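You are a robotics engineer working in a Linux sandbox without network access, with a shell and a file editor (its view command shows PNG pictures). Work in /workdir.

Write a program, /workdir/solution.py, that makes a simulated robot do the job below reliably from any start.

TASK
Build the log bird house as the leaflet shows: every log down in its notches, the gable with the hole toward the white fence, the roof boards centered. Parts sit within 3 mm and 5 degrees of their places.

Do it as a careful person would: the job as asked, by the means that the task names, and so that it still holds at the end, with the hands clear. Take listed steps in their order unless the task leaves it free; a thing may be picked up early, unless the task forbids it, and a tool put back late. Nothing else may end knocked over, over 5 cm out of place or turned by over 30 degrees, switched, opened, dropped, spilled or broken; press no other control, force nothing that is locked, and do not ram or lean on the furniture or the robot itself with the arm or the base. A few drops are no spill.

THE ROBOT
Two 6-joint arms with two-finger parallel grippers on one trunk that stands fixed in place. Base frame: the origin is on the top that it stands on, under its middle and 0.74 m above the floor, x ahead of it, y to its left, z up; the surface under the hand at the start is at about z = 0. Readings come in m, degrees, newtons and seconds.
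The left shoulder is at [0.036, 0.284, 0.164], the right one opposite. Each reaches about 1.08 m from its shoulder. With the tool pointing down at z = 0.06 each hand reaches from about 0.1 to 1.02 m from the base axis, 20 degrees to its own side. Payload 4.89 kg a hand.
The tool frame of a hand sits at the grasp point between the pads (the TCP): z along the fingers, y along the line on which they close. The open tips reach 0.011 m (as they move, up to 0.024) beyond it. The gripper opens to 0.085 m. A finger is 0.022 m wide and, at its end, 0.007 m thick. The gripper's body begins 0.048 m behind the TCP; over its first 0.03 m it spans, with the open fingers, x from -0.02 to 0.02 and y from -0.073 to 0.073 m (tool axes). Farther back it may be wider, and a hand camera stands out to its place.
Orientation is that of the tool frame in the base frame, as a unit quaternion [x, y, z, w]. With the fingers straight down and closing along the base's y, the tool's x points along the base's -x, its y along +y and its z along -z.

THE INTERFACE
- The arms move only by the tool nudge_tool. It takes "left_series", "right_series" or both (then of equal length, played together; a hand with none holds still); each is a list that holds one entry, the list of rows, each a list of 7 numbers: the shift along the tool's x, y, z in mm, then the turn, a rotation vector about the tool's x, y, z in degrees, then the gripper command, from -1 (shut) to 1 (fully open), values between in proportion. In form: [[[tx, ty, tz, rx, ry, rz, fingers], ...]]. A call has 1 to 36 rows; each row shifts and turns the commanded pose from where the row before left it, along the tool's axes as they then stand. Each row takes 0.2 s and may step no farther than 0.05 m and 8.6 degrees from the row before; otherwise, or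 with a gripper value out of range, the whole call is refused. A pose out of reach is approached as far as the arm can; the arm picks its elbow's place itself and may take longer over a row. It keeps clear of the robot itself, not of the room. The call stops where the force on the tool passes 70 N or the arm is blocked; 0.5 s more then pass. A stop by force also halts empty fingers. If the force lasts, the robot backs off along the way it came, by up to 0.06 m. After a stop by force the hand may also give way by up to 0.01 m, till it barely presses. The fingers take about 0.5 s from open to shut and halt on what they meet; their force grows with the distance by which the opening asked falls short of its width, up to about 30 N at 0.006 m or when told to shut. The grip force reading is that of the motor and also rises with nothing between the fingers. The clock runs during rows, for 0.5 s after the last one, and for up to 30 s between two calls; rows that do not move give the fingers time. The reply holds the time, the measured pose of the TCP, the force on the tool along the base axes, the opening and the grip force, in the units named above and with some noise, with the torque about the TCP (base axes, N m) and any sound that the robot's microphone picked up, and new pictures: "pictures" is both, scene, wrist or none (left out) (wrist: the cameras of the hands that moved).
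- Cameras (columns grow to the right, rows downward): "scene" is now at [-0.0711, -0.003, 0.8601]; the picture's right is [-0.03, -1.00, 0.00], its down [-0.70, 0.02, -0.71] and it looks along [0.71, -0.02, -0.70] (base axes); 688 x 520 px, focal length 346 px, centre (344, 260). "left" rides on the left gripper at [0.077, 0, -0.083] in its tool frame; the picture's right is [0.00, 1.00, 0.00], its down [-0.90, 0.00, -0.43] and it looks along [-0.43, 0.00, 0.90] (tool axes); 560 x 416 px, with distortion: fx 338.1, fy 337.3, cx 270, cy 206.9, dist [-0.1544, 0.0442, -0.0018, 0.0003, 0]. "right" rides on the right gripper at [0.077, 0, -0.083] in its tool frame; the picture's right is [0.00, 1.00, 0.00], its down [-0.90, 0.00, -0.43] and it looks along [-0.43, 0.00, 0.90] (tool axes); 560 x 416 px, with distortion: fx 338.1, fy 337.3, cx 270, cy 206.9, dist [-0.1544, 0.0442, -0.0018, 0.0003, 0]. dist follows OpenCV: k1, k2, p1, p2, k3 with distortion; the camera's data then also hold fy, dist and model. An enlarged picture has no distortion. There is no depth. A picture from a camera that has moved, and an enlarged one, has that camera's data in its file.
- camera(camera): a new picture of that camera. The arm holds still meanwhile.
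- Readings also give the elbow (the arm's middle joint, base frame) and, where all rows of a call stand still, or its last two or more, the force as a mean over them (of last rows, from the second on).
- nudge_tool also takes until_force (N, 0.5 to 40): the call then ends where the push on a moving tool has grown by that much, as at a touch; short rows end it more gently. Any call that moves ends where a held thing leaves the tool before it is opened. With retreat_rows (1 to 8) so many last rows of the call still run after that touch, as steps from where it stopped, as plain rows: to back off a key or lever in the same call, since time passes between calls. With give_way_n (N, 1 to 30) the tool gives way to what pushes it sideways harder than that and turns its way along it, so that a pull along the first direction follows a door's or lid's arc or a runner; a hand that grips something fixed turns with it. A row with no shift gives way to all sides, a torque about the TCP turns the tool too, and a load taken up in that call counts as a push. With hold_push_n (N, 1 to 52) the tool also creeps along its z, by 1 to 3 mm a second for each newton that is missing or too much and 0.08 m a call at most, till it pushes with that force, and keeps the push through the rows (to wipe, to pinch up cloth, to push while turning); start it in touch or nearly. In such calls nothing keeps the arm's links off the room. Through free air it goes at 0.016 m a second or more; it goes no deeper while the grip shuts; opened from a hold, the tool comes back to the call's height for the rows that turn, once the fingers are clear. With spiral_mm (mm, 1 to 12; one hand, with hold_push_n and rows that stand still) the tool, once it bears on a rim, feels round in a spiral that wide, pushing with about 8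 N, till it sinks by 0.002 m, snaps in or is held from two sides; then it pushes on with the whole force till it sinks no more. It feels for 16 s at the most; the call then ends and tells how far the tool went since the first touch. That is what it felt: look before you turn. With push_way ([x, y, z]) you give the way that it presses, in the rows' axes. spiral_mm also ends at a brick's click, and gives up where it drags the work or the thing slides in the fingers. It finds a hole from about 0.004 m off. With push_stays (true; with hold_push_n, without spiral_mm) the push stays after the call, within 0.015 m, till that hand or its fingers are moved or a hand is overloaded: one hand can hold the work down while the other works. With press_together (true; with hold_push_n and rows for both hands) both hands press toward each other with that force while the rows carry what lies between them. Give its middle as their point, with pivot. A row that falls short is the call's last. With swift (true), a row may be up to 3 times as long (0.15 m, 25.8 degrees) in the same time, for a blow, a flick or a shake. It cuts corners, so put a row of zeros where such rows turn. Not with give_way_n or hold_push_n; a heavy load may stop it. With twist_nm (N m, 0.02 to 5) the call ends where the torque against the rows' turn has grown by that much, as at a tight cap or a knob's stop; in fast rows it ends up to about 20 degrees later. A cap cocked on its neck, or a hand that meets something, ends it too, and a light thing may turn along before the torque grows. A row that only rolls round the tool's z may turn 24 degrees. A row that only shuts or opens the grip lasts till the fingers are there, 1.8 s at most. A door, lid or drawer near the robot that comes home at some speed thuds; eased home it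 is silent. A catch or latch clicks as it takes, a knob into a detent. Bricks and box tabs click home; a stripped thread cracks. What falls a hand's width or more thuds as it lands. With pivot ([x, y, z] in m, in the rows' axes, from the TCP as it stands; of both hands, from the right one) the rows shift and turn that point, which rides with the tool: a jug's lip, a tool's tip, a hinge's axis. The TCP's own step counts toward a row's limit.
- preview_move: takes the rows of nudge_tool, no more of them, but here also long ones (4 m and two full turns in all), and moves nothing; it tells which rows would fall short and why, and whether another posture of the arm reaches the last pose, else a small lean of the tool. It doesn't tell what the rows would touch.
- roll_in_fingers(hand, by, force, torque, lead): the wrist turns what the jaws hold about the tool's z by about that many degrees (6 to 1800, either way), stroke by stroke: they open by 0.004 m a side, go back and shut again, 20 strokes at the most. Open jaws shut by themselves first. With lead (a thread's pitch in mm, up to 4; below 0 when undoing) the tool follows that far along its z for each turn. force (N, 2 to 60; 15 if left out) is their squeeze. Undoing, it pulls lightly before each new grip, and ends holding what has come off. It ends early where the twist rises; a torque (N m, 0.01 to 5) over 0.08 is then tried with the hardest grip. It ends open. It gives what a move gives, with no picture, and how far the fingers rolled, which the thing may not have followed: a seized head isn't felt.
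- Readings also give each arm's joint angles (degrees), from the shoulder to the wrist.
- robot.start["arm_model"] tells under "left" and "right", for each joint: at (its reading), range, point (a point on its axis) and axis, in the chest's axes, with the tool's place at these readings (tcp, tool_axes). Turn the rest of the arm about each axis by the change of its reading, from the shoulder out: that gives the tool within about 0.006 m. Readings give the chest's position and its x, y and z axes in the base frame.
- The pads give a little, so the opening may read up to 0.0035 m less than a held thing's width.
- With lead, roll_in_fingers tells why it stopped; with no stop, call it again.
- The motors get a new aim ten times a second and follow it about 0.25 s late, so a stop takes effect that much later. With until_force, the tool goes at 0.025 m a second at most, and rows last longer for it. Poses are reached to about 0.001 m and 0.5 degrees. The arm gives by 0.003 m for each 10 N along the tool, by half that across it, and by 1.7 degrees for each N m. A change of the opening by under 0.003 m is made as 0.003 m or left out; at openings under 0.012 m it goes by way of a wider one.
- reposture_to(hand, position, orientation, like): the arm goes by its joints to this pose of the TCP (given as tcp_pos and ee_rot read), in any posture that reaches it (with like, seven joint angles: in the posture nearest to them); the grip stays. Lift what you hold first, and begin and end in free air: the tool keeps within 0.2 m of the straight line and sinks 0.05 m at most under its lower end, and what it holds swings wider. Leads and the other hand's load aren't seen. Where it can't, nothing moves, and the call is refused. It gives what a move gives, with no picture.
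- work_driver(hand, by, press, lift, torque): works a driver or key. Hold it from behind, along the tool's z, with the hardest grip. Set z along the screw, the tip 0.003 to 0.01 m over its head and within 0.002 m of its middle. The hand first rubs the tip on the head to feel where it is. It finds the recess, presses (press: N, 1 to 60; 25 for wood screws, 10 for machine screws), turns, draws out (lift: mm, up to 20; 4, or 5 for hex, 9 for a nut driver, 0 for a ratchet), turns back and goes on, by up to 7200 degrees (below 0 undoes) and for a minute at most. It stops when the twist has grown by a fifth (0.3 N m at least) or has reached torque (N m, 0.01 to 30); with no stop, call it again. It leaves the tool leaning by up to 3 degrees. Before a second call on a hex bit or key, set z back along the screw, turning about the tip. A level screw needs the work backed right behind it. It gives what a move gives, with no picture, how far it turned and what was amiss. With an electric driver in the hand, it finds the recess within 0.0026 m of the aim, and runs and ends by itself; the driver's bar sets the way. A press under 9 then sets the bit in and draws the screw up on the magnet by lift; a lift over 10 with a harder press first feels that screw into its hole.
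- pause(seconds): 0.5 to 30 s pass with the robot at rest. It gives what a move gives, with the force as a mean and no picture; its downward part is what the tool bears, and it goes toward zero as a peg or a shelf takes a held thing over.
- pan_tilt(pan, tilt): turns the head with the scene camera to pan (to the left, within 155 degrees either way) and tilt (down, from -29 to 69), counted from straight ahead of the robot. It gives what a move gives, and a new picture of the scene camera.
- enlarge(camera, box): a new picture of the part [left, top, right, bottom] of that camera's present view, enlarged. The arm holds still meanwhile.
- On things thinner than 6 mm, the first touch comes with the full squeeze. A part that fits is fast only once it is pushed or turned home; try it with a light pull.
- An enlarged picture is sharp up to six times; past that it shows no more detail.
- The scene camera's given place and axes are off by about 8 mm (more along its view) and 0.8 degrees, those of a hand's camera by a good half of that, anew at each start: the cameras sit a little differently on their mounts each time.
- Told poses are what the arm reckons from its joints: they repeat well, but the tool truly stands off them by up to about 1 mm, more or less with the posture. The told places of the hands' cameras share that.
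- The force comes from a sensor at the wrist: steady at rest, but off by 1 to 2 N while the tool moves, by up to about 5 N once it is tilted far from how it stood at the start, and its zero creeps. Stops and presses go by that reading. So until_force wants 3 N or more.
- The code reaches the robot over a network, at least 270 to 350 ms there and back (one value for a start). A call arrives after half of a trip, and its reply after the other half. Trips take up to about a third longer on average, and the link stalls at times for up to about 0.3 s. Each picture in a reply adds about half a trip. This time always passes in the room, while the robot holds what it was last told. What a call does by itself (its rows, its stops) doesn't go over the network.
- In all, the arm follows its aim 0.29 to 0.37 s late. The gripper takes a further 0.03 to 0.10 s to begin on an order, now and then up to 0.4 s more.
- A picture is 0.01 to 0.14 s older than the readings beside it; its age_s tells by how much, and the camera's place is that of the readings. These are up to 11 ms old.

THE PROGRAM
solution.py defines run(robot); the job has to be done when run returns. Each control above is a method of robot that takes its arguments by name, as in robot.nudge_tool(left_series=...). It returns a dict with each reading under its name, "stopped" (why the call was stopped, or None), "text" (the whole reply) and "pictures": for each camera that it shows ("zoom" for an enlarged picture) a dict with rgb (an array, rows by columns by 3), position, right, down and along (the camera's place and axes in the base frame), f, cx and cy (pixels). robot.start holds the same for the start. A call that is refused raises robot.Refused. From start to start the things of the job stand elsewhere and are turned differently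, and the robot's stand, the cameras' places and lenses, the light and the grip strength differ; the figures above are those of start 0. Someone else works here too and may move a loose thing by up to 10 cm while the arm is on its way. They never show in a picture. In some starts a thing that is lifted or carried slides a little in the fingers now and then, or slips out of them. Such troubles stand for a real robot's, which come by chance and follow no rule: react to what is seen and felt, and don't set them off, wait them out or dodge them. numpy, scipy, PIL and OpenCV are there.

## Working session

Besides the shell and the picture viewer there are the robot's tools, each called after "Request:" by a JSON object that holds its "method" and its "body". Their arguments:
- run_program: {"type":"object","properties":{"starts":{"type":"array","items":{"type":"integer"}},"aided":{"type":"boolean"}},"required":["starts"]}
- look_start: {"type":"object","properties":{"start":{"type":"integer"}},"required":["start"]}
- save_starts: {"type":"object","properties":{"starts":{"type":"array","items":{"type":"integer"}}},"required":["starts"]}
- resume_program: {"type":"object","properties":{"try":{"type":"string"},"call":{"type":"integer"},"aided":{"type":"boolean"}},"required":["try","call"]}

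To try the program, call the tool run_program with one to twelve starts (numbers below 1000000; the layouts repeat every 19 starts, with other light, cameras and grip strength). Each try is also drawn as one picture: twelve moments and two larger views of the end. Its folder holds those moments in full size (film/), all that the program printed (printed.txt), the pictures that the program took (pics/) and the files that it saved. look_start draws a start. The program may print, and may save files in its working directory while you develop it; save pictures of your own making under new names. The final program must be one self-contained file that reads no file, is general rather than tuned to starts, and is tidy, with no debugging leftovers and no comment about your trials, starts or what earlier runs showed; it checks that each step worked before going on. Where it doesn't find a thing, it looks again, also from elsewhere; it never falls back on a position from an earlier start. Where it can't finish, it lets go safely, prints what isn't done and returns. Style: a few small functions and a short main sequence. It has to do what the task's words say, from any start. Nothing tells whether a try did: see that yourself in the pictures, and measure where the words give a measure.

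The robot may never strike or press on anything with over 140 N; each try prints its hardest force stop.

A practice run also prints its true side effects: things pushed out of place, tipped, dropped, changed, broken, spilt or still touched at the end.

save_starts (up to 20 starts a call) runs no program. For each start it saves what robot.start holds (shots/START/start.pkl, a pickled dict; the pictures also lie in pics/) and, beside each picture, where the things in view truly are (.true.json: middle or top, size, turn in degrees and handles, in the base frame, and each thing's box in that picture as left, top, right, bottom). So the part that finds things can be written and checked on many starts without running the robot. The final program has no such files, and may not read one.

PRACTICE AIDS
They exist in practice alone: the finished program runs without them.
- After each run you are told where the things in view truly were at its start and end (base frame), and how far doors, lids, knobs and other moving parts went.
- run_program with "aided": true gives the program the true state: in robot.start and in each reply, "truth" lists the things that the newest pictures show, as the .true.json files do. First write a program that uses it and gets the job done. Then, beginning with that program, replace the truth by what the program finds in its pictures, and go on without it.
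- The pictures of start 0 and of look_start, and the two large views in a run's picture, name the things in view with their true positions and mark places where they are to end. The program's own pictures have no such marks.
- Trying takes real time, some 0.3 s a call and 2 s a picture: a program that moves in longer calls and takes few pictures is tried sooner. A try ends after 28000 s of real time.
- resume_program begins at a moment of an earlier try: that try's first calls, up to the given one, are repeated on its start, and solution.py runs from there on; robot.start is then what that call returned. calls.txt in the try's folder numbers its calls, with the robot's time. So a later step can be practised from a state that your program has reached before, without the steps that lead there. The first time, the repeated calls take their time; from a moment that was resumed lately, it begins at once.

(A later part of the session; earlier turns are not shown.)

```bash
cd /workdir; cat src/f_find.py src/g_bench.py
```

```text
# ---------------------------------------------------------------- finding things on the table

CELL = 3 * MM
CELLS = np.stack(np.meshgrid(np.arange(0.38, 1.12, CELL), np.arange(-0.85, 0.85, CELL), [0], indexing='ij'), -1)[:, :, 0]


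def tints(rgb):
    """How surely colours are those of bare wood and of green paint, from -1 to 1."""
    r, g, b = np.moveaxis(np.log(rgb + 8), -1, 0)
    return {'wood': ((r - b - 0.02) / 0.12).clip(-1, 1), 'green': ((g - (r + b) / 2 - 0.15) / 0.08).clip(-1, 1)}


def table_maps(views, known, height):
    """The tints at a height above the table, seen from above; zero where no view shows it."""
    points = CELLS + UP * height
    known = [(shape.crate, pose) for shape, pose in known]
    maps, count = {'wood': 0, 'green': 0}, 1e-6
    for view in views:
        seen = view.shows(points, known)
        count = count + seen
        for name, tint in tints(view.colours(view.project(points))).items():
            maps[name] = maps[name] + tint * seen
    return {name: (total / count).astype(np.float32) for name, total in maps.items()}


def rectangles(tint, length, width):
    """Poses on the table where a rectangle of that size stands out from a map, the clearest first."""
    reach = int(np.hypot(length, width) / 2 / CELL) + 4
    around = np.stack(np.meshgrid(*[np.arange(-reach, reach + 1) * CELL] * 2, [0], indexing='ij'), -1)[:, :, 0]
    yaws, scores = np.arange(-90, 90, 4), []
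    for yaw in yaws:
        x, y, _ = np.moveaxis(abs(apply(turn('z', -yaw), around)), -1, 0)
        inside = (x < length / 2) & (y < width / 2 - 2 * MM)
        flanks = (x < length / 2) & (abs(y - width / 2 - 6 * MM) < 3.5 * MM)
        scores.append(cv2.filter2D(tint, -1, 0.6 * inside / inside.sum() - 0.4 * flanks / flanks.sum()))
    best, yaw = np.max(scores, 0), yaws[np.argmax(scores, 0)]
    while best.max() > 0.4:
        cell = np.unravel_index(best.argmax(), best.shape)
        pose = shift(*CELLS[cell]) @ turn('z', yaw[cell])
        yield pose
        x, y, _ = np.moveaxis(abs(apply(inv(pose), CELLS)), -1, 0)
        best[(x < 0.6 * length) & (y < 0.7 * width)] = 0


def views_showing(views, pose, count, others=()):
    """The few views that show the most of what lies around a pose, from nearest."""
    points = apply(pose, block((-70, 0, 70), (-10, 10), (25,)))
    worth = [view.shows(points, others).sum() / np.linalg.norm(view.pose[:3, 3] - pose[:3, 3]) for view in views]
    return [views[i] for i in np.argsort(worth)[::-1][:count] if worth[i] > 0]


def find_floor(views):
    """The floor's frame, as well as cameras that aren't set yet tell it."""
    for middle in itertools.islice(rectangles(table_maps(views, [], 20 * MM)['wood'], 0.235, 0.18), 3):
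        near = views_showing(views, middle, 3)
        frames = [middle @ turn('z', yaw) @ shift(-17.5 * MM) for yaw in (0, 180)]
        fits = max(([Fit([view], FLOOR, frame, (20, 20, 8, 1, 1, 4)) for view in near] for frame in frames),
                   key=lambda fits: sum(fit.support for fit in fits))
        best = max(fits, key=lambda fit: fit.support)
        if best.match > 0.5:
            return level(best.pose)
    return None


def find_stand(views, x, yaw):
    """The fit of a leaflet stand that stands about x ahead."""
    guesses = [shift(x, y) @ turn('z', yaw + off) for y in np.arange(-0.24, 0.25, 0.06) for off in (-8, 0, 8)]
    fits = [Fit([view], STAND, guess, (35, 35, 4, 0.5, 0.5, 5)) for guess in guesses for view in views]
    best = sorted(fits, key=lambda fit: -fit.support)[:4]
    return max((Fit(views, STAND, level(fit.pose), (12, 12, 2, 0.3, 0.3, 2)) for fit in best), key=lambda fit: fit.support)


def find_rail(views):
    fits = [Fit(views, RAIL_TOP, shift(0, y), (0.1, 30, 5, 0.5, 0.3, 0.5)) for y in np.arange(-0.8, -0.5, 0.05)]
    return max(fits, key=lambda fit: fit.support)


def stands_out(fit, tint):
    """Whether a fitted outline has the tint within it, and less of it around."""
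    inside, outside = (np.concatenate([tints(o.view.colours(o.pixels[None] + o.normals * step))[tint][0] for o in fit.outlines
                                       if len(o.points)]).mean() for step in (-4, 4))
    return inside > 0.4 and inside - outside > 0.4


def identify(views, spot, kinds, known):
    """The kind and the fit that explain a bar at a spot best."""
    near = views_showing(views, spot, 3, known)
    fits = [(kind, Fit(near, [(kind.shape, shift())], spot @ kind.rests[0], (22, 7, 2, 2, 0.5, 4), known)) for kind in kinds]
    return max(fits, key=lambda pair: pair[1].support)


def find_parts(views, known):
    """The parts that lie loose in the views, apart from the known bodies."""
    found, maps = [], table_maps(views, known, 12 * MM)
    for tint, width in (('wood', 0.022), ('green', 0.038)):
        for spot in itertools.islice(rectangles(maps[tint], 0.16, width), 30):
            kind, fit = identify(views, spot, [kind for kind in KINDS if kind.tint == tint], known)
            if fit.match > 0.45 and stands_out(fit, tint):
                found.append((fit.support, Part(kind, fit.pose)))
                found[-1][1].fit = fit  #D
    parts = []
    for _, part in sorted(found, key=lambda pair: -pair[0]):
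        if not part.runs_into(known + [other.body for other in parts]):
            parts.append(part)
    return parts


def ring_contrast(view, gable):
    """How clearly a view shows the rim of a hole on a gable's face."""
    face = np.sign(apply(inv(gable), view.pose[:3, 3])[1])
    around = np.linspace(0, 2 * np.pi, 24, endpoint=False)
    rings = np.array([[(r * np.cos(a), 10 * face, 27.6 + r * np.sin(a)) for a in around] for r in (9, 15)]) * MM
    inner, outer = np.log(view.colours(view.project(apply(gable, rings))) + 15)
    return np.median(np.linalg.norm(inner - outer, axis=1))


# ---------------------------------------------------------------- the bench: what stands where, and looking at it

LANES, PARKED = ((0.125, 0), (0.54, 180)), (0.125, 0.22)
UNSEEN = [(Shape([block((350, 1200), (-700, 700), (0, 70))]), shift())]
AIMS = np.array([pointing(0, 0, 0, *angles) for angles in itertools.product(range(-180, 180, 30), range(-45, 46, 15), range(-45, 46, 15))])


class Bench:
    """The arms, and the things around them as they were last seen."""

    def __init__(self, robot):
        self.left, self.right = self.arms = [Arm(robot, side) for side in SIDES]
        self.floor = None
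        self.stands, self.homes, self.rail, self.loose, self.built = [], [], [], [], []

    def house(self):
        """The bodies of the floor and of what is built on it, in the floor's frame."""
        return FLOOR + [(place.kind.shape, place.pose) for place in self.built]

    def fixtures(self, stands=None):
        stands = self.stands if stands is None else stands
        return [body for stand in stands for body in moved(stand, STAND)] + ([] if self.floor is None else moved(self.floor, self.house()))

    def bodies(self, but=None, stands=None):
        return self.fixtures(stands) + [part.body for part in self.loose if part is not but]

    def boxes(self, arm, but=None, extra=(), stands=None):
        """All that an arm has to keep clear of: as it is now or, for a plan with these stands, with the other arm at rest."""
        other = self.other(arm)
        return boxes_of(TABLE + self.rail + self.bodies(but, stands) + list(extra)) + other.boxes(other.pose if stands is None else other.rest)

    def other(self, arm):
        return self.right if arm is self.left else self.left

    def travel(self, arm, goal, extra=()):
        if max(gap(arm.pose, goal) / np.array([MM, 0.3])) > 1:
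            stops = arm.route(goal, self.boxes(arm, extra=extra))
            why = arm.follow(*stops) if stops else 'no free way'
            if why or gap(arm.measured, goal)[0] > 0.015:
                raise Trouble(f'the {arm.side} arm did not get through ({why})')

    def take_turn(self, arm):
        """Gets the other arm out of the way."""
        other = self.other(arm)
        self.travel(other, other.rest)

    def view_of(self, arm, point, distance, wish=None, toward=None, aside=0):
        """A list with a view of a point from about that far, if there is room: the tool turned as wished, or the sight toward."""
        self.take_turn(arm)
        sight = (LENS @ turn('x', 10) @ turn('y', aside))[:3, 2]
        stretches = np.repeat([1, 1.2, 1.45, 1.8], len(AIMS))
        poses = np.tile(AIMS, (4, 1, 1))
        rays = poses[:, :3, :3] @ sight
        poses[:, :3, 3] = point - rays * (distance * stretches)[:, None] - poses[:, :3, :3] @ LENS[:3, 3]
        turns = Rotation.from_matrix(poses[:, :3, :3] @ (arm.pose if wish is None else wish)[:3, :3].T).magnitude()
        costs = (turns / ((150 if wish is None else 30) * DEG)) ** 2 + (np.log(stretches) / 0.2) ** 2
        if wish is None:
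            costs += (np.arccos((rays @ unit(toward)).clip(-1, 1)) / (15 * DEG)) ** 2
        boxes = self.boxes(arm, extra=UNSEEN)
        for batch in np.array_split(np.argsort(costs), 12):
            for pose in poses[batch[arm.room(poses[batch], boxes) > 0.015][:4]]:
                if arm.route(pose, boxes):
                    arm.asked = 0
                    self.travel(arm, pose, UNSEEN)
                    return [arm.look()]
        return []

    def high_views(self, x, y, z, yaw, tilt):
        """A view by each hand from a pose that is above anything on the table."""
        views = []
        for arm in self.arms:
            s, arm.asked = SIDES[arm.side], 0
            arm.follow(shift(z=max(0, z - arm.pose[2, 3])) @ arm.pose, pointing(x, y * s, z, yaw * s, tilt))
            views.append(arm.look())
            arm.follow(arm.rest)
        return views

    def find_stands(self):
        for arm in self.arms if self.stands else ():
            self.travel(arm, arm.rest)
        views = self.high_views(0.36, 0.23, 0.45, -90, -5)
        fits = [Fit(views, STAND, stand, (12, 12, 2, 0.3, 0.3, 3)) for stand in self.stands]
        print('stands', [(xyyaw(f.pose), round(f.match, 2)) for f in fits])  #D
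        if not fits or min(fit.match for fit in fits) < 0.45:
            fits = [find_stand(views, x, yaw) for x, yaw in ((self.stands[0][0, 3] if fits else 0.075, 0), (0.555, 180))]
            print('stands anew', [(xyyaw(f.pose), round(f.match, 2)) for f in fits])  #D
        self.stands = [level(fit.pose) for fit in fits]

    def find_floor(self):
        views = []
        for pose in ((0.68, 0.12, 0.38, 0, 5), (0.73, 0.2, 0.36, -90, 10), (0.6, 0.26, 0.42, 0, 0)):
            views += self.high_views(*pose)
            self.floor = find_floor(views)
            if self.floor is not None:
                return
        raise Trouble('the floor of the bird house is not found')

    def set_camera(self, arm):
        wishes = ((0, 0, 0.42, 22), (60, 30, 0.33, -12), (120, 0, 0.27, 0), (0, -15, 0.42, -22), (-60, 30, 0.33, 12), (-120, 0, 0.27, 0))
        middle = apply(self.floor, np.array([0.0175, 0, 0.02]))
        views = [view for yaw, tilt, far, aside in wishes for view in self.view_of(arm, middle, far, pointing(0, 0, 0, yaw, tilt), aside=aside)]
        arm.mount, self.floor = calibrate(views, self.floor)
        print(arm.side, 'mount', untwist(arm.mount) / np.repeat([MM, DEG], 3), xyyaw(self.floor))  #D

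    def nearer(self, point):
        return self.left if point[1] > 0 else self.right

    def find_loose(self, spots):
        """Looks at spots of the table, and notes the parts that lie loose there."""
        views = [view for spot in spots for view in self.view_of(self.nearer(spot), spot, 0.45, toward=-UP)]
        if not self.rail:
            rail = find_rail(views)
            self.rail = moved(shift(0, rail.pose[1, 3]), RAIL) if rail.match > 0.4 else []
            print('rail', xyyaw(rail.pose), rail.match)  #D
        known = self.fixtures() + self.rail

        def shown(part):
            return any(view.shows(part.spine + UP * 0.02, known).all() for view in views)

        found = find_parts(views, known)
        for part in found:
            if not shown(part) and not any(old.matches(part) for old in self.loose):
                views += self.view_of(self.nearer(part.pose[:3, 3]), part.pose[:3, 3], 0.35, toward=-UP)
        found = [part for part in find_parts(views, known) if shown(part)] if len(views) > len(spots) else list(filter(shown, found))
        for part, old in itertools.product(found, self.loose):
            part.hole = old.hole if old.matches(part) else part.hole
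        self.loose = found + [old for old in self.loose if not shown(old) and not old.runs_into([part.body for part in found])]
        print('loose', len(views), len(self.loose), ' | '.join('%s %s %.2f' % (p.kind.name[0], xyyaw(p.pose).round(), p.fit.match) for p in found))  #D

    def find_holes(self):
        for part in self.loose:
            if part.kind is GABLE_END and part.hole is None:
                middle = apply(part.pose, np.array([0, 0, 0.03]))
                arm = self.nearer(middle)
                across = part.pose[:3, 1] * np.sign(part.pose[:3, 1] @ (middle - arm.rest[:3, 3]))
                view, = self.view_of(arm, middle, 0.22, toward=across - 0.9 * UP)
                fit = Fit([view], [(GABLE, shift())], part.pose, (6, 6, 1, 1, 0.5, 3), self.fixtures())
                part.hole = ring_contrast(view, fit.pose) > 0.25
                print('gable', xyyaw(fit.pose), fit.match, 'ring', ring_contrast(view, fit.pose))  #D

    def lane(self, index, start, goal):
        """The poses through which a stand is carried: set straight, then sideways."""
        x, yaw = LANES[index]
        stops = [start, *(shift(x, end[1, 3]) @ turn('z', yaw) for end in (start, goal)), goal]
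        return [pose for a, b in zip(stops, stops[1:]) for pose in between(a, b, 0.014)]

    def parkings(self):
        """Poses for the stands: as they stand, and as far to either side as there is room."""
        around = boxes_of(self.rail + self.bodies(stands=[]))

        def farthest(index, way):
            (x, yaw), stand = LANES[index], self.stands[index]
            goals = (shift(x, y) @ turn('z', yaw) for y in np.linspace(way * PARKED[index], 0, 9))
            return next((goal for goal in goals if shape_clearance(
                STAND[1][0], np.array(self.lane(index, stand, goal)), around).min() > 5 * MM), stand)

        return [self.stands] + [[farthest(0, way), farthest(1, way)] for way in (1, -1)]

    def carry_stand(self, index, goal):
        """Lifts a stand by the top edge of its card and sets it down at the goal."""
        start, options = self.stands[index], []
        for arm, yaw in itertools.product(self.arms, (90, -90)):
            grasp, rooms = STAND[0][1] @ shift(1.5 * MM, 0, 0.3) @ turn('z', yaw) @ DOWN, []
            for stand in self.lane(index, start, goal)[::4] + [goal]:
                stands = [stand if i == index else other for i, other in enumerate(self.stands)]
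                tools = np.array([stand @ grasp, stand @ grasp @ shift(z=-0.05)])
                rooms.append(arm_clearance(arm.side, tools, self.boxes(arm, stands=stands)).min())
            options.append((min(rooms), arm, grasp))
        print('stand options', np.array([o[0] for o in options]) * 1000)  #D
        room, arm, grasp = max((option for option in options if not option[1].part), key=lambda option: option[0])
        if room < 0:
            raise Trouble('a stand is out of reach')
        self.take_turn(arm)
        arm.asked = 0.04
        self.travel(arm, start @ grasp @ shift(z=-0.05))
        if not arm.follow(start @ grasp, pace=0.3, until_force=6):
            arm.grip(0)
            lift, lane = shift(z=0.012), self.lane(index, start, goal)
            if MM < arm.width < 6 * MM and not arm.play([lift @ stand @ grasp for stand in [start, start, *lane, goal]]):
                arm.follow(goal @ grasp, pace=0.15)
                self.stands[index] = goal
        arm.grip(0.04)
        arm.follow(arm.pose @ shift(z=-0.05), pace=0.5)

    def park(self, goals):
        """Moves the stands; the far one makes way first, and the near one comes home first."""
        for _ in range(4):
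            wrong = [i for i, stand in enumerate(self.stands) if max(gap(stand, goals[i]) / np.array([0.015, 4])) > 1]
            if not wrong:
                return
            for index in wrong if goals is self.homes else wrong[::-1]:
                self.carry_stand(index, goals[index])
                if self.stands[index] is not goals[index]:
                    break
            self.find_stands()
        raise Trouble('the stands do not go where they should')
```

```bash
cd /workdir; cat src/h_choose.py src/i_work.py; cat dev/hook.py dev/main0.py dev/build.py dev/show.sh dev/svy.py
```

```text
# ---------------------------------------------------------------- choosing what to do next

TAKE_SPARE, TAKE_RISE = 10, 0.065
PUT_SPARE, PUT_RISE = 5, 0.028
MEET_SPARE, MEET_RISE = 14, 0.045
PARKING, HANDING = 3, 11


def put_costs(bench, arm, place, grasps, stands):
    """How cramped each grasp is at a place, for each of the part's turns."""
    costs = np.full((len(place.kind.turns), len(grasps)), np.inf)
    frames, upright = bench.floor @ place.release @ place.kind.turns, grasps.way[:, 2] > 0.99
    costs[:, upright] = cramp(arm.side, frames[:, None], grasps[upright], bench.boxes(arm, stands=stands), PUT_SPARE, PUT_RISE)
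    return costs


@functools.lru_cache(None)
def handing_costs(kind):
    """The cost of each grasp for handing a part over; it is less the more room the hand leaves."""
    along = kind.grasps.tool[:, 0, :3] @ np.r_[PALM.skin, np.zeros((1, 3))].T + kind.grasps.tool[:, 0, 3:]
    aside = np.maximum(along.min(1), -along.max(1))
    return HANDING + ((0.03 - aside).clip(0) / 0.03) ** 2 + 0.15 * kind.grasps.cost


def prospects(bench, arm, place, parkings):
    """What is left to do for a place with each grasp, for each parking of the stands to begin with."""
    grasps = place.kind.grasps
    costs = np.array([put_costs(bench, arm, place, grasps, stands).min(0) for stands in parkings]) + grasps.cost
    return np.minimum(np.minimum(costs, costs.min(0) + 2 * PARKING), handing_costs(place.kind))


def choose_part(bench, places):
    """The easiest start on one of the places: the stands' parking, an arm, a part, its frame in the fingers, and a grasp."""
    kind, parkings, offers = places[0].kind, bench.parkings(), []
    leans = np.array([flip @ turn('x', lean) for lean in kind.leans for flip in kind.turns])
    leaning = np.repeat(np.abs(kind.leans) / 2, len(kind.turns))[:, None]
    for arm in bench.arms:
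        later = {place: prospects(bench, arm, place, parkings) for place in places}
        for part in bench.loose:
            fitting = [later[place] for place in places if part.fits(place)]
            if fitting:
                tools = ((part.pose @ leans)[:, None] @ kind.grasps.tool).reshape(-1, 4, 4)
                hopeless = np.where((tools[:, 2, 2] > -0.45) | (links(arm.side, tools)[1] < 0), np.inf, 0)
                for stands, costs in zip(parkings, np.min(fitting, 0)):
                    costs = (costs + leaning).ravel() + hopeless + PARKING * (stands is not bench.stands) + part.penalty
                    offers.append((costs, stands, arm, part))
    bound, choice = np.inf, None
    for costs, stands, arm, part in sorted(offers, key=lambda offer: offer[0].min()):
        boxes, frames, count = bench.boxes(arm, part, stands=stands), part.pose @ leans, len(kind.grasps)
        bound, best = cheapest(costs, lambda i: cramp(arm.side, frames[i // count], kind.grasps[i % count], boxes, TAKE_SPARE, TAKE_RISE), bound)
        if best is not None:
            choice = stands, arm, part, leans[best // count], kind.grasps[best % count]
    print('  cost %.1f' % bound)  #D
    if choice is None:
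        raise Trouble(f'no {kind.name} can be reached')
    return choice


def held_grasp(arm):
    """The grasp that an arm has on its part, as a list of one."""
    return np.rec.array([(inv(arm.hold), arm.way, round(arm.width / MM), 0)], GRASP)


def choose_place(bench, arm, places):
    """The stands' parking, the place and the turn with which an arm can put its part in, if it can."""
    options = []
    for stands, place in itertools.product(bench.parkings(), filter(arm.part.fits, places)):
        costs = put_costs(bench, arm, place, held_grasp(arm), stands)[:, 0] + 2 * PARKING * (stands is not bench.stands)
        options.append((costs.min() + preference(bench, arm, place), stands, place, place.kind.turns[costs.argmin()]))
    cost, *choice = min(options, key=lambda option: option[0])
    return choice if np.isfinite(cost) else None


def preference(bench, arm, place):
    """The place that is harder to reach goes first."""
    return -np.linalg.norm((bench.floor @ place.pose)[:2, 3] - (0.06, 0.42 * SIDES[arm.side])) * 30


def meetings(left, right):
    """Frames for a part that the hands meet at, low ones first; left and right are the tools' poses on the part."""
    wrists = [apply(tool, -WRIST * UP) for tool in (left, right)]
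    y = unit(wrists[0] - wrists[1])
    x = unit(np.cross(y, -left[:3, 2] - right[:3, 2]))
    middle = shift(*(left[:3, 3] + right[:3, 3]) / 2)
    middle[:3, :3] = np.column_stack([x, y, np.cross(x, y)])
    return [shift(x, 0, z) @ turn('y', tilt) @ inv(middle) for z in (0.12, 0.2, 0.3) for x in (0.62, 0.7) for tilt in (0, -25, 25)]


def choose_meeting(bench, giver, places):
    """The frame at which the other hand takes a part over, the part's turn in that hand, and its grasp."""
    taker, kind, held = bench.other(giver), giver.part.kind, inv(giver.hold)
    parkings = bench.parkings()
    later = np.min([prospects(bench, taker, place, parkings)[0] for place in places if giver.part.fits(place)], 0)
    around = boxes_of(TABLE + bench.rail + bench.bodies())
    hand = hand_boxes(held, giver.width + MEET_SPARE * MM) + [capsule_box(*apply(held, np.outer((-0.125, -0.28), UP)), 0.04)]
    for index in np.argsort(np.tile(later, len(kind.turns)), kind='stable'):
        flip, grasp = kind.turns[index // len(later)], kind.grasps[index % len(later)]
        tools = np.array([flip @ grasp.tool @ shift(z=-back) for back in (0, MEET_RISE)])
        if min(shape_clearance(shape, tools, hand).min() - need
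               for shape, need in ((fingers(grasp.width + MEET_SPARE), 4 * MM), (PALM, 12 * MM))) < 0:
            continue
        for frame in meetings(*(held, tools[0])[::SIDES[giver.side]]):
            giving = frame @ np.array([held, held @ shift(z=-MEET_RISE)])
            if giver.room(giving, around).min() > 0.01 and taker.room(frame @ tools, around).min() > 0.01 and \
                    arm_clearance(taker.side, frame @ tools, arm_boxes(giver.side, giving[0], giver.width)).min() > 0:
                print('  meeting cost %.1f' % later[index % len(later)])  #D
                return frame, flip, grasp
    raise Trouble(f'the hands find no way to pass the {kind.name}')


def choose_spot(bench, arm):
    """A frame on the bare table, near the hand and with room around it, at which an arm can set its part down."""
    kind, grasp = arm.part.kind, held_grasp(arm)
    rest = max((rest @ flip for rest in kind.rests for flip in kind.turns), key=lambda rest: rest[2, :3] @ arm.way)
    grid = itertools.product(np.arange(0.62, 0.9, 0.04), np.arange(-0.48, 0.49, 0.04), range(0, 360, 30))
    frames = np.array([shift(x, y) @ turn('z', yaw) @ rest for x, y, yaw in grid])
    costs = np.linalg.norm(frames[:, :2, 3] - arm.pose[:2, 3], axis=1) / 0.1 + frames[:, 0, 3] / 0.1
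    things, boxes = boxes_of(bench.rail + bench.bodies()), bench.boxes(arm, stands=bench.stands)
    costs += np.where(shape_clearance(kind.shape, frames, things) > 0.025, 0, np.inf)
    best = cheapest(costs, lambda i: cramp(arm.side, frames[i], grasp, boxes, TAKE_SPARE, TAKE_RISE))[1]
    if best is None:
        raise Trouble(f'there is no free spot for the {kind.name}')
    return frames[best]


# ---------------------------------------------------------------- taking, passing and placing

def raised(frame, way, height):
    """The shift by a height along a way that is given in a frame."""
    return shift(*frame[:3, :3] @ way * height)


def close_on(arm, grasp, tool):
    """Moves the open fingers in and shuts them. Tells whether they have the part."""
    blocked = arm.follow(tool, pace=0.3, until_force=6)
    if not blocked:
        arm.grip(0)
    print('    width %.1f' % (arm.width / MM), blocked)  #D
    return not blocked and abs(arm.width - grasp.width * MM) < 2.5 * MM


def take(bench, arm, part, lean, grasp):
    """Looks at a part from close by, grips it and lifts it."""
    kind, opening = part.kind, (grasp.width + TAKE_SPARE) * MM
    rise = raised(part.pose @ lean, grasp.way, TAKE_RISE)
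    print('  take', arm.side, kind.name, xyyaw(part.pose), descr(kind, grasp), 'lean %d' % np.degrees(np.arcsin(lean[2, 1])))  #D
    bench.take_turn(arm)
    arm.asked = opening
    bench.travel(arm, rise @ part.pose @ lean @ grasp.tool)
    view = arm.look()  #D
    fit = Fit([view], [(kind.shape, shift())], part.pose, (22, 6, 1, 0.5, 0.5, 3), bench.bodies(part))
    print('    match %.2f' % fit.match, untwist(inv(part.pose) @ fit.pose) / STEP_UNITS)  #D
    note('take', view, [fit])  #D
    if fit.match < 0.5 or not stands_out(fit, kind.tint):
        raise Trouble(f'the {kind.name} is not where it was')
    part.pose = fit.pose
    tool = part.pose @ lean @ grasp.tool
    arm.follow(rise @ tool)
    if not close_on(arm, grasp, tool):
        arm.grip(opening)
        arm.follow(rise @ tool, pace=0.5)
        raise Trouble(f'the fingers missed the {kind.name}')
    bench.loose.remove(part)
    arm.part, arm.hold, arm.way = part, inv(grasp.tool), grasp.way
    probe(arm, 'gripped')  #D
    arm.follow(rise @ tool, pace=0.5)
    probe(arm, 'lifted')  #D


def check_hold(arm):
    if arm.width < 0.01:
        kind, arm.part = arm.part.kind, None
        raise Trouble(f'the {kind.name} slipped out of the fingers')


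def hand_over(bench, giver, places):
    """Passes a part to the other hand, in the air."""
    taker, kind = bench.other(giver), giver.part.kind
    frame, flip, grasp = choose_meeting(bench, giver, places)
    print('  hand over', giver.side, frame[:3, 3], descr(kind, grasp))  #D
    tool, back = frame @ flip @ grasp.tool, shift(z=-MEET_RISE)
    bench.take_turn(giver)
    bench.travel(giver, frame @ inv(giver.hold))
    taker.asked = (grasp.width + MEET_SPARE) * MM
    bench.travel(taker, tool @ back)
    probe(giver, 'giving')  #D
    if not close_on(taker, grasp, tool):
        taker.grip((grasp.width + MEET_SPARE) * MM)
        taker.follow(tool @ back, pace=0.5)
        raise Trouble(f'the {taker.side} hand missed the {kind.name}')
    giver.grip(giver.width + MEET_SPARE * MM)
    taker.part, taker.hold, taker.way, giver.part = giver.part, inv(grasp.tool), grasp.way, None
    giver.follow(giver.pose @ back, pace=0.5)
    probe(taker, 'taken')  #D
    bench.take_turn(taker)
    return taker


def sight(bench, arm):
    """Measures, in one picture, how the part sits in the fingers and where the house stands."""
    view = arm.look()
    check_hold(arm)
    body = [(arm.part.kind.shape, shift())]
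    held = Fit([view], body, arm.pose @ arm.hold, (8, 1.5, 1, 0.7, 0.3, 1))
    probe(arm, 'sight', view)  #D
    house = Fit([view], bench.house(), bench.floor, (5, 5, 1.5, 0.4, 0.4, 2), moved(held.pose, body))
    print('    held %.2f' % held.match, untwist(inv(arm.pose @ arm.hold) @ held.pose) / STEP_UNITS, 'house %.2f' % house.match, untwist(inv(bench.floor) @ house.pose) / STEP_UNITS, (house.doubt / STEP_UNITS)[[0, 1, 2, 5]])  #D
    note('sight', view, [held, house])  #D
    if held.match < 0.4 or house.match < 0.35:
        raise Trouble('the part or the house is not seen where it should be')
    arm.hold, bench.floor = inv(arm.pose) @ held.pose, house.pose


def put(bench, arm, place, flip):
    """Lowers the held part into its place and lets go of it."""
    kind = place.kind

    def tool(height):
        return bench.floor @ place.release @ shift(z=height) @ flip @ inv(arm.hold)

    print('  put', arm.side, place.name, (place.pose[:3, 3] / MM).round())  #D
    check_hold(arm)
    bench.take_turn(arm)
    bench.travel(arm, tool(PUT_RISE))
    for _ in range(3):
        for _ in range(4):
            sight(bench, arm)
            distance, angle = gap(arm.pose, tool(0.016))
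            if distance < 1 * MM and angle < 0.6:
                break
            arm.follow(tool(0.016), pace=0.2)
        last = -1.5 * MM if np.allclose(place.pose, place.release) else 0
        why = arm.play([tool(height) for height in np.r_[0.016, np.linspace(0.0145, last, 13)]], until_force=5)
        short = untwist(inv(bench.floor @ place.release) @ arm.measured @ arm.hold)[2]
        print('    down', why, 'short %.1f' % (short / MM), arm.force)  #D
        if short < 2 * MM:
            break
        arm.follow(tool(0.016), pace=0.1)
    else:
        raise Trouble(f'the {place.name} does not go down')
    arm.grip(arm.width + PUT_SPARE * MM)
    part, arm.part = arm.part, None
    arm.follow(tool(PUT_RISE), pace=0.3)
    view = arm.look()
    body = [(kind.shape, shift())]
    house = Fit([view], bench.house(), bench.floor, (2, 2, 1, 0.3, 0.3, 1), moved(bench.floor @ place.pose, body))
    seated = Fit([view], body, house.pose @ place.pose, (5, 5, 5, 3, 3, 3), moved(house.pose, bench.house()))
    print('    seated %.2f' % seated.match, untwist(inv(house.pose @ place.pose) @ seated.pose) / STEP_UNITS, seated.doubt / STEP_UNITS, 'house %.2f' % house.match)  #D
    note('seated', view, [seated, house])  #D
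    bench.built.append(place)


def set_down(bench, arm):
    """Lays the held part on a free spot of the table."""
    frame = choose_spot(bench, arm)
    print('  set down', xyyaw(frame))  #D
    tool, rise = frame @ inv(arm.hold), shift(z=TAKE_RISE)
    bench.take_turn(arm)
    bench.travel(arm, rise @ tool)
    arm.follow(tool, pace=0.3, until_force=5)
    arm.grip(arm.width + TAKE_SPARE * MM)
    arm.part.pose = frame
    bench.loose.append(arm.part)
    arm.part = None
    arm.follow(rise @ tool, pace=0.5)


def fill(bench, places):
    """Brings a part to one of the places."""
    stands, arm, *choice = choose_part(bench, places)
    bench.park(stands)
    take(bench, arm, *choice)
    for _ in range(4):
        choice = choose_place(bench, arm, places)
        if choice:
            bench.park(choice[0])
            return put(bench, arm, *choice[1:])
        arm = hand_over(bench, arm, places)
    raise Trouble(f'no grasp is found for the {places[0].name}')


# ---------------------------------------------------------------- dev only
import pickle as _pickle


class _Recorder:
    def __init__(self, robot):
        self._robot, self.start, self.Refused = robot, robot.start, robot.Refused
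        self._file = open('log.pkl', 'wb')
        self._n = 0
        self._save('start', {}, robot.start)

    def _save(self, name, args, reply):
        slim = dict(reply)
        slim['pictures'] = {c: {k: v for k, v in p.items() if k != 'rgb'} for c, p in reply.get('pictures', {}).items()}
        _pickle.dump((name, args, slim), self._file)
        self._file.flush()

    def __getattr__(self, name):
        def call(**args):
            reply = getattr(self._robot, name)(**args)
            self._n += 1
            self._save(name, args, reply)
            text = reply.get('text', '')
            odd = [l for l in text.split('\n') if any(w in l for w in ('leant', 'stopped', 'thud', 'sound', 'short', 'heard'))]
            if odd:
                print('  [call %d t=%s] %s' % (self._n, reply.get('t'), ' | '.join(odd)))
            return reply
        return call


def xyyaw(p):
    return np.array([p[0, 3] * 1000, p[1, 3] * 1000, np.degrees(np.arctan2(p[1, 0], p[0, 0]))]).round(1)


def dump(bench, name='state.pkl'):
    _pickle.dump(dict(floor=bench.floor, stands=bench.stands, homes=bench.homes, built=[(p.name, p.pose) for p in bench.built], rail=[p for _, p in bench.rail], mounts={a.side: a.mount for a in bench.arms},
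                      loose=[(p.kind.name, p.pose, p.hole) for p in bench.loose]), open(name, 'wb'))


def descr(kind, grasp):
    G = grasp.tool
    z = G[:3, 2] @ grasp.way
    s = G[0, 3] + G[0, 2] * (-((G[:3, 3] - UP * (0.03 if kind is GABLE_END else 0)) @ grasp.way) / z)
    return '%+d/%+d%s' % (round(s * 1000), round(np.degrees(np.arcsin(-G[0, 2]))), '' if grasp.way[2] > 0.99 else '/r%d' % round(np.degrees(np.arctan2(-grasp.way[1], grasp.way[2]))))


def probe(arm, name, view=None):
    view = view or arm.look()
    guess = arm.pose @ arm.hold
    body = [(arm.part.kind.shape, shift())]
    tight = Fit([view], body, guess, (8, 1.5, 1, 0.7, 0.3, 1))
    free = Fit([view], body, guess, (14, 1.5, 6, 1, 12, 1))
    print('    probe %-8s w %.1f tight %.2f %.0f' % (name, arm.width / MM, tight.match, tight.support), untwist(inv(guess) @ tight.pose) / STEP_UNITS, 'free %.0f' % free.support, (untwist(inv(guess) @ free.pose) / STEP_UNITS)[[0, 2, 4]])
    if name != 'sight':
        note(name, view, [tight])


_notes = itertools.count()


def note(name, view, fits):
    im = cv2.resize(view.rgb.clip(0, 255).astype(np.uint8), None, fx=2, fy=2, interpolation=cv2.INTER_CUBIC)
    for fit, good in zip(fits, ((0, 255, 255), (0, 255, 0), (255, 255, 0))):
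        for o in fit.outlines:
            if o.view is view:
                for p, f, c in zip(o.pixels, *o.nearest_edges(1.2)):
                    q = (p + 0.5) * 2 - 0.5
                    cv2.circle(im, (int(q[0] * 16), int(q[1] * 16)), 20, good if abs(f) < 1 and c > 0.5 else (255, 0, 0), -1, cv2.LINE_AA, 4)
    cv2.imwrite('n%03d_%s.jpg' % (next(_notes), name), im[:, :, ::-1])


_run = run
_print, _out = print, open('out.txt', 'w')


def print(*args):
    text = ' '.join(map(str, args))
    _out.write(text + '\n')
    _out.flush()
    if text[:1].isupper():
        _print(text[:200])


def run(robot):
    np.set_printoptions(precision=2, suppress=True, linewidth=170)
    global ROBOT
    ROBOT = _Recorder(robot)
    _run(ROBOT)


def survey(bench):
    bench.find_stands()
    bench.find_floor()
    for arm in bench.arms:
        bench.set_camera(arm)
    bench.find_stands()
    bench.homes = list(bench.stands)
    bench.find_loose([np.array([x, y * s, 0]) for s in (1, -1) for x, y in ((0.68, 0.14), (0.92, 0.12), (0.88, 0.42), (0.62, 0.42))])
    bench.find_holes()
    dump(bench)


def run(robot):
    bench = Bench(robot)
    survey(bench)
    build(bench, robot)


def build(bench, robot):
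    try:
        for step in leaflet_steps():
            for attempt in range(6):
                places = [place for place in step if place not in bench.built]
                if not places:
                    break
                print(places[0].name, 'call', robot._n)
                dump(bench, 'state%d.pkl' % robot._n)
                try:
                    fill(bench, places)
                except Trouble as trouble:
                    print('TROUBLE', robot._n, trouble)
                    where = [a.pose[:3, 3] * (1, 1, 0) for a in bench.arms if gap(a.pose, a.rest)[0] > 0.02]
                    for arm in bench.arms:
                        if arm.part and arm.width > 0.01:
                            set_down(bench, arm)
                        arm.part = None
                    bench.find_loose(where)
                    bench.find_holes()
            else:
                raise Trouble('given up')
    except Trouble as trouble:
        print('END', trouble)
    bench.park(bench.homes)
    bench.find_stands()
    print('BUILT', len(bench.built))
import sys,glob,re
parts=sys.argv[1:]
src=sorted(glob.glob('/workdir/src/*.py'))
if parts and len(parts[0])==1: src=[f for f in src if f.split('/')[-1][0]<=parts[0]]; parts=parts[1:]
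text=''.join(open(f).read() for f in src+['/workdir/dev/%s.py'%p for p in parts])
if not parts: text=''.join(l for l in text.splitlines(True) if not l.rstrip().endswith('#D'))
open('/workdir/solution.py','w').write(text)
#!/bin/bash
# compact view of a run's dev log
grep -v "stand options\|^stands\|\] stopped in row\|^loose" runs/$1/out.txt | sed 's/stopped in row \([0-9]*\).*\( short -\?[0-9]\)/row \1\2/; s/  */ /g; s/\[ /[/g'
import sys; sys.path.insert(0,'/workdir/dev')
from lib import *; from view import *; from rec import *
import json
exec(source('i'))
def views_of(run,mounts=None):
    L=load_log(run); out=[]; w={}
    for k,(name,a,r) in enumerate(L):
        for side in SIDES:
            if side+'_gripper_width' in r: w[side]=r[side+'_gripper_width']
        for side in (r['pictures'] if name!='start' else ()):
            if side not in SIDES: continue
            v=View(r['pictures'][side],mounts[side] if mounts else np.eye(4)); T=v.told@inv(LENS)
            v.screens=[(finger_screen(round(w[side]/MM)),T)]; v.side=side; v.tool=T; v.call=k; v.reply=r; out.append(v)
    return out
def truth(n):
    return json.load(open(f'/workdir/shots/{n%19}/pics/000_scene.true.json'))['things']
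def xyyaw(p): return np.array([p[0,3]*1000,p[1,3]*1000,np.degrees(np.arctan2(p[1,0],p[0,0]))])
def floor_of(n):
    fl=truth(n)[0]; return shift(*fl['centre'][:2])@turn('z',fl['yaw']-90)@shift(-0.0175)
def state(run): return pickle.load(open(f'/workdir/runs/{run}/state.pkl','rb'))
def tcp(r,side):
    T=shift(*r[side+'_tcp_pos']); T[:3,:3]=Rotation.from_quat(r[side+'_ee_rot']).as_matrix(); return T
def rows_of(L,k,side):
    T=tcp(L[k-1][2],side); out=[T]
    for row in L[k][1][side+'_series'][0]: T=T@twist(np.array(row[:6])*STEP_UNITS); out.append(T)
    return np.array(out)
```

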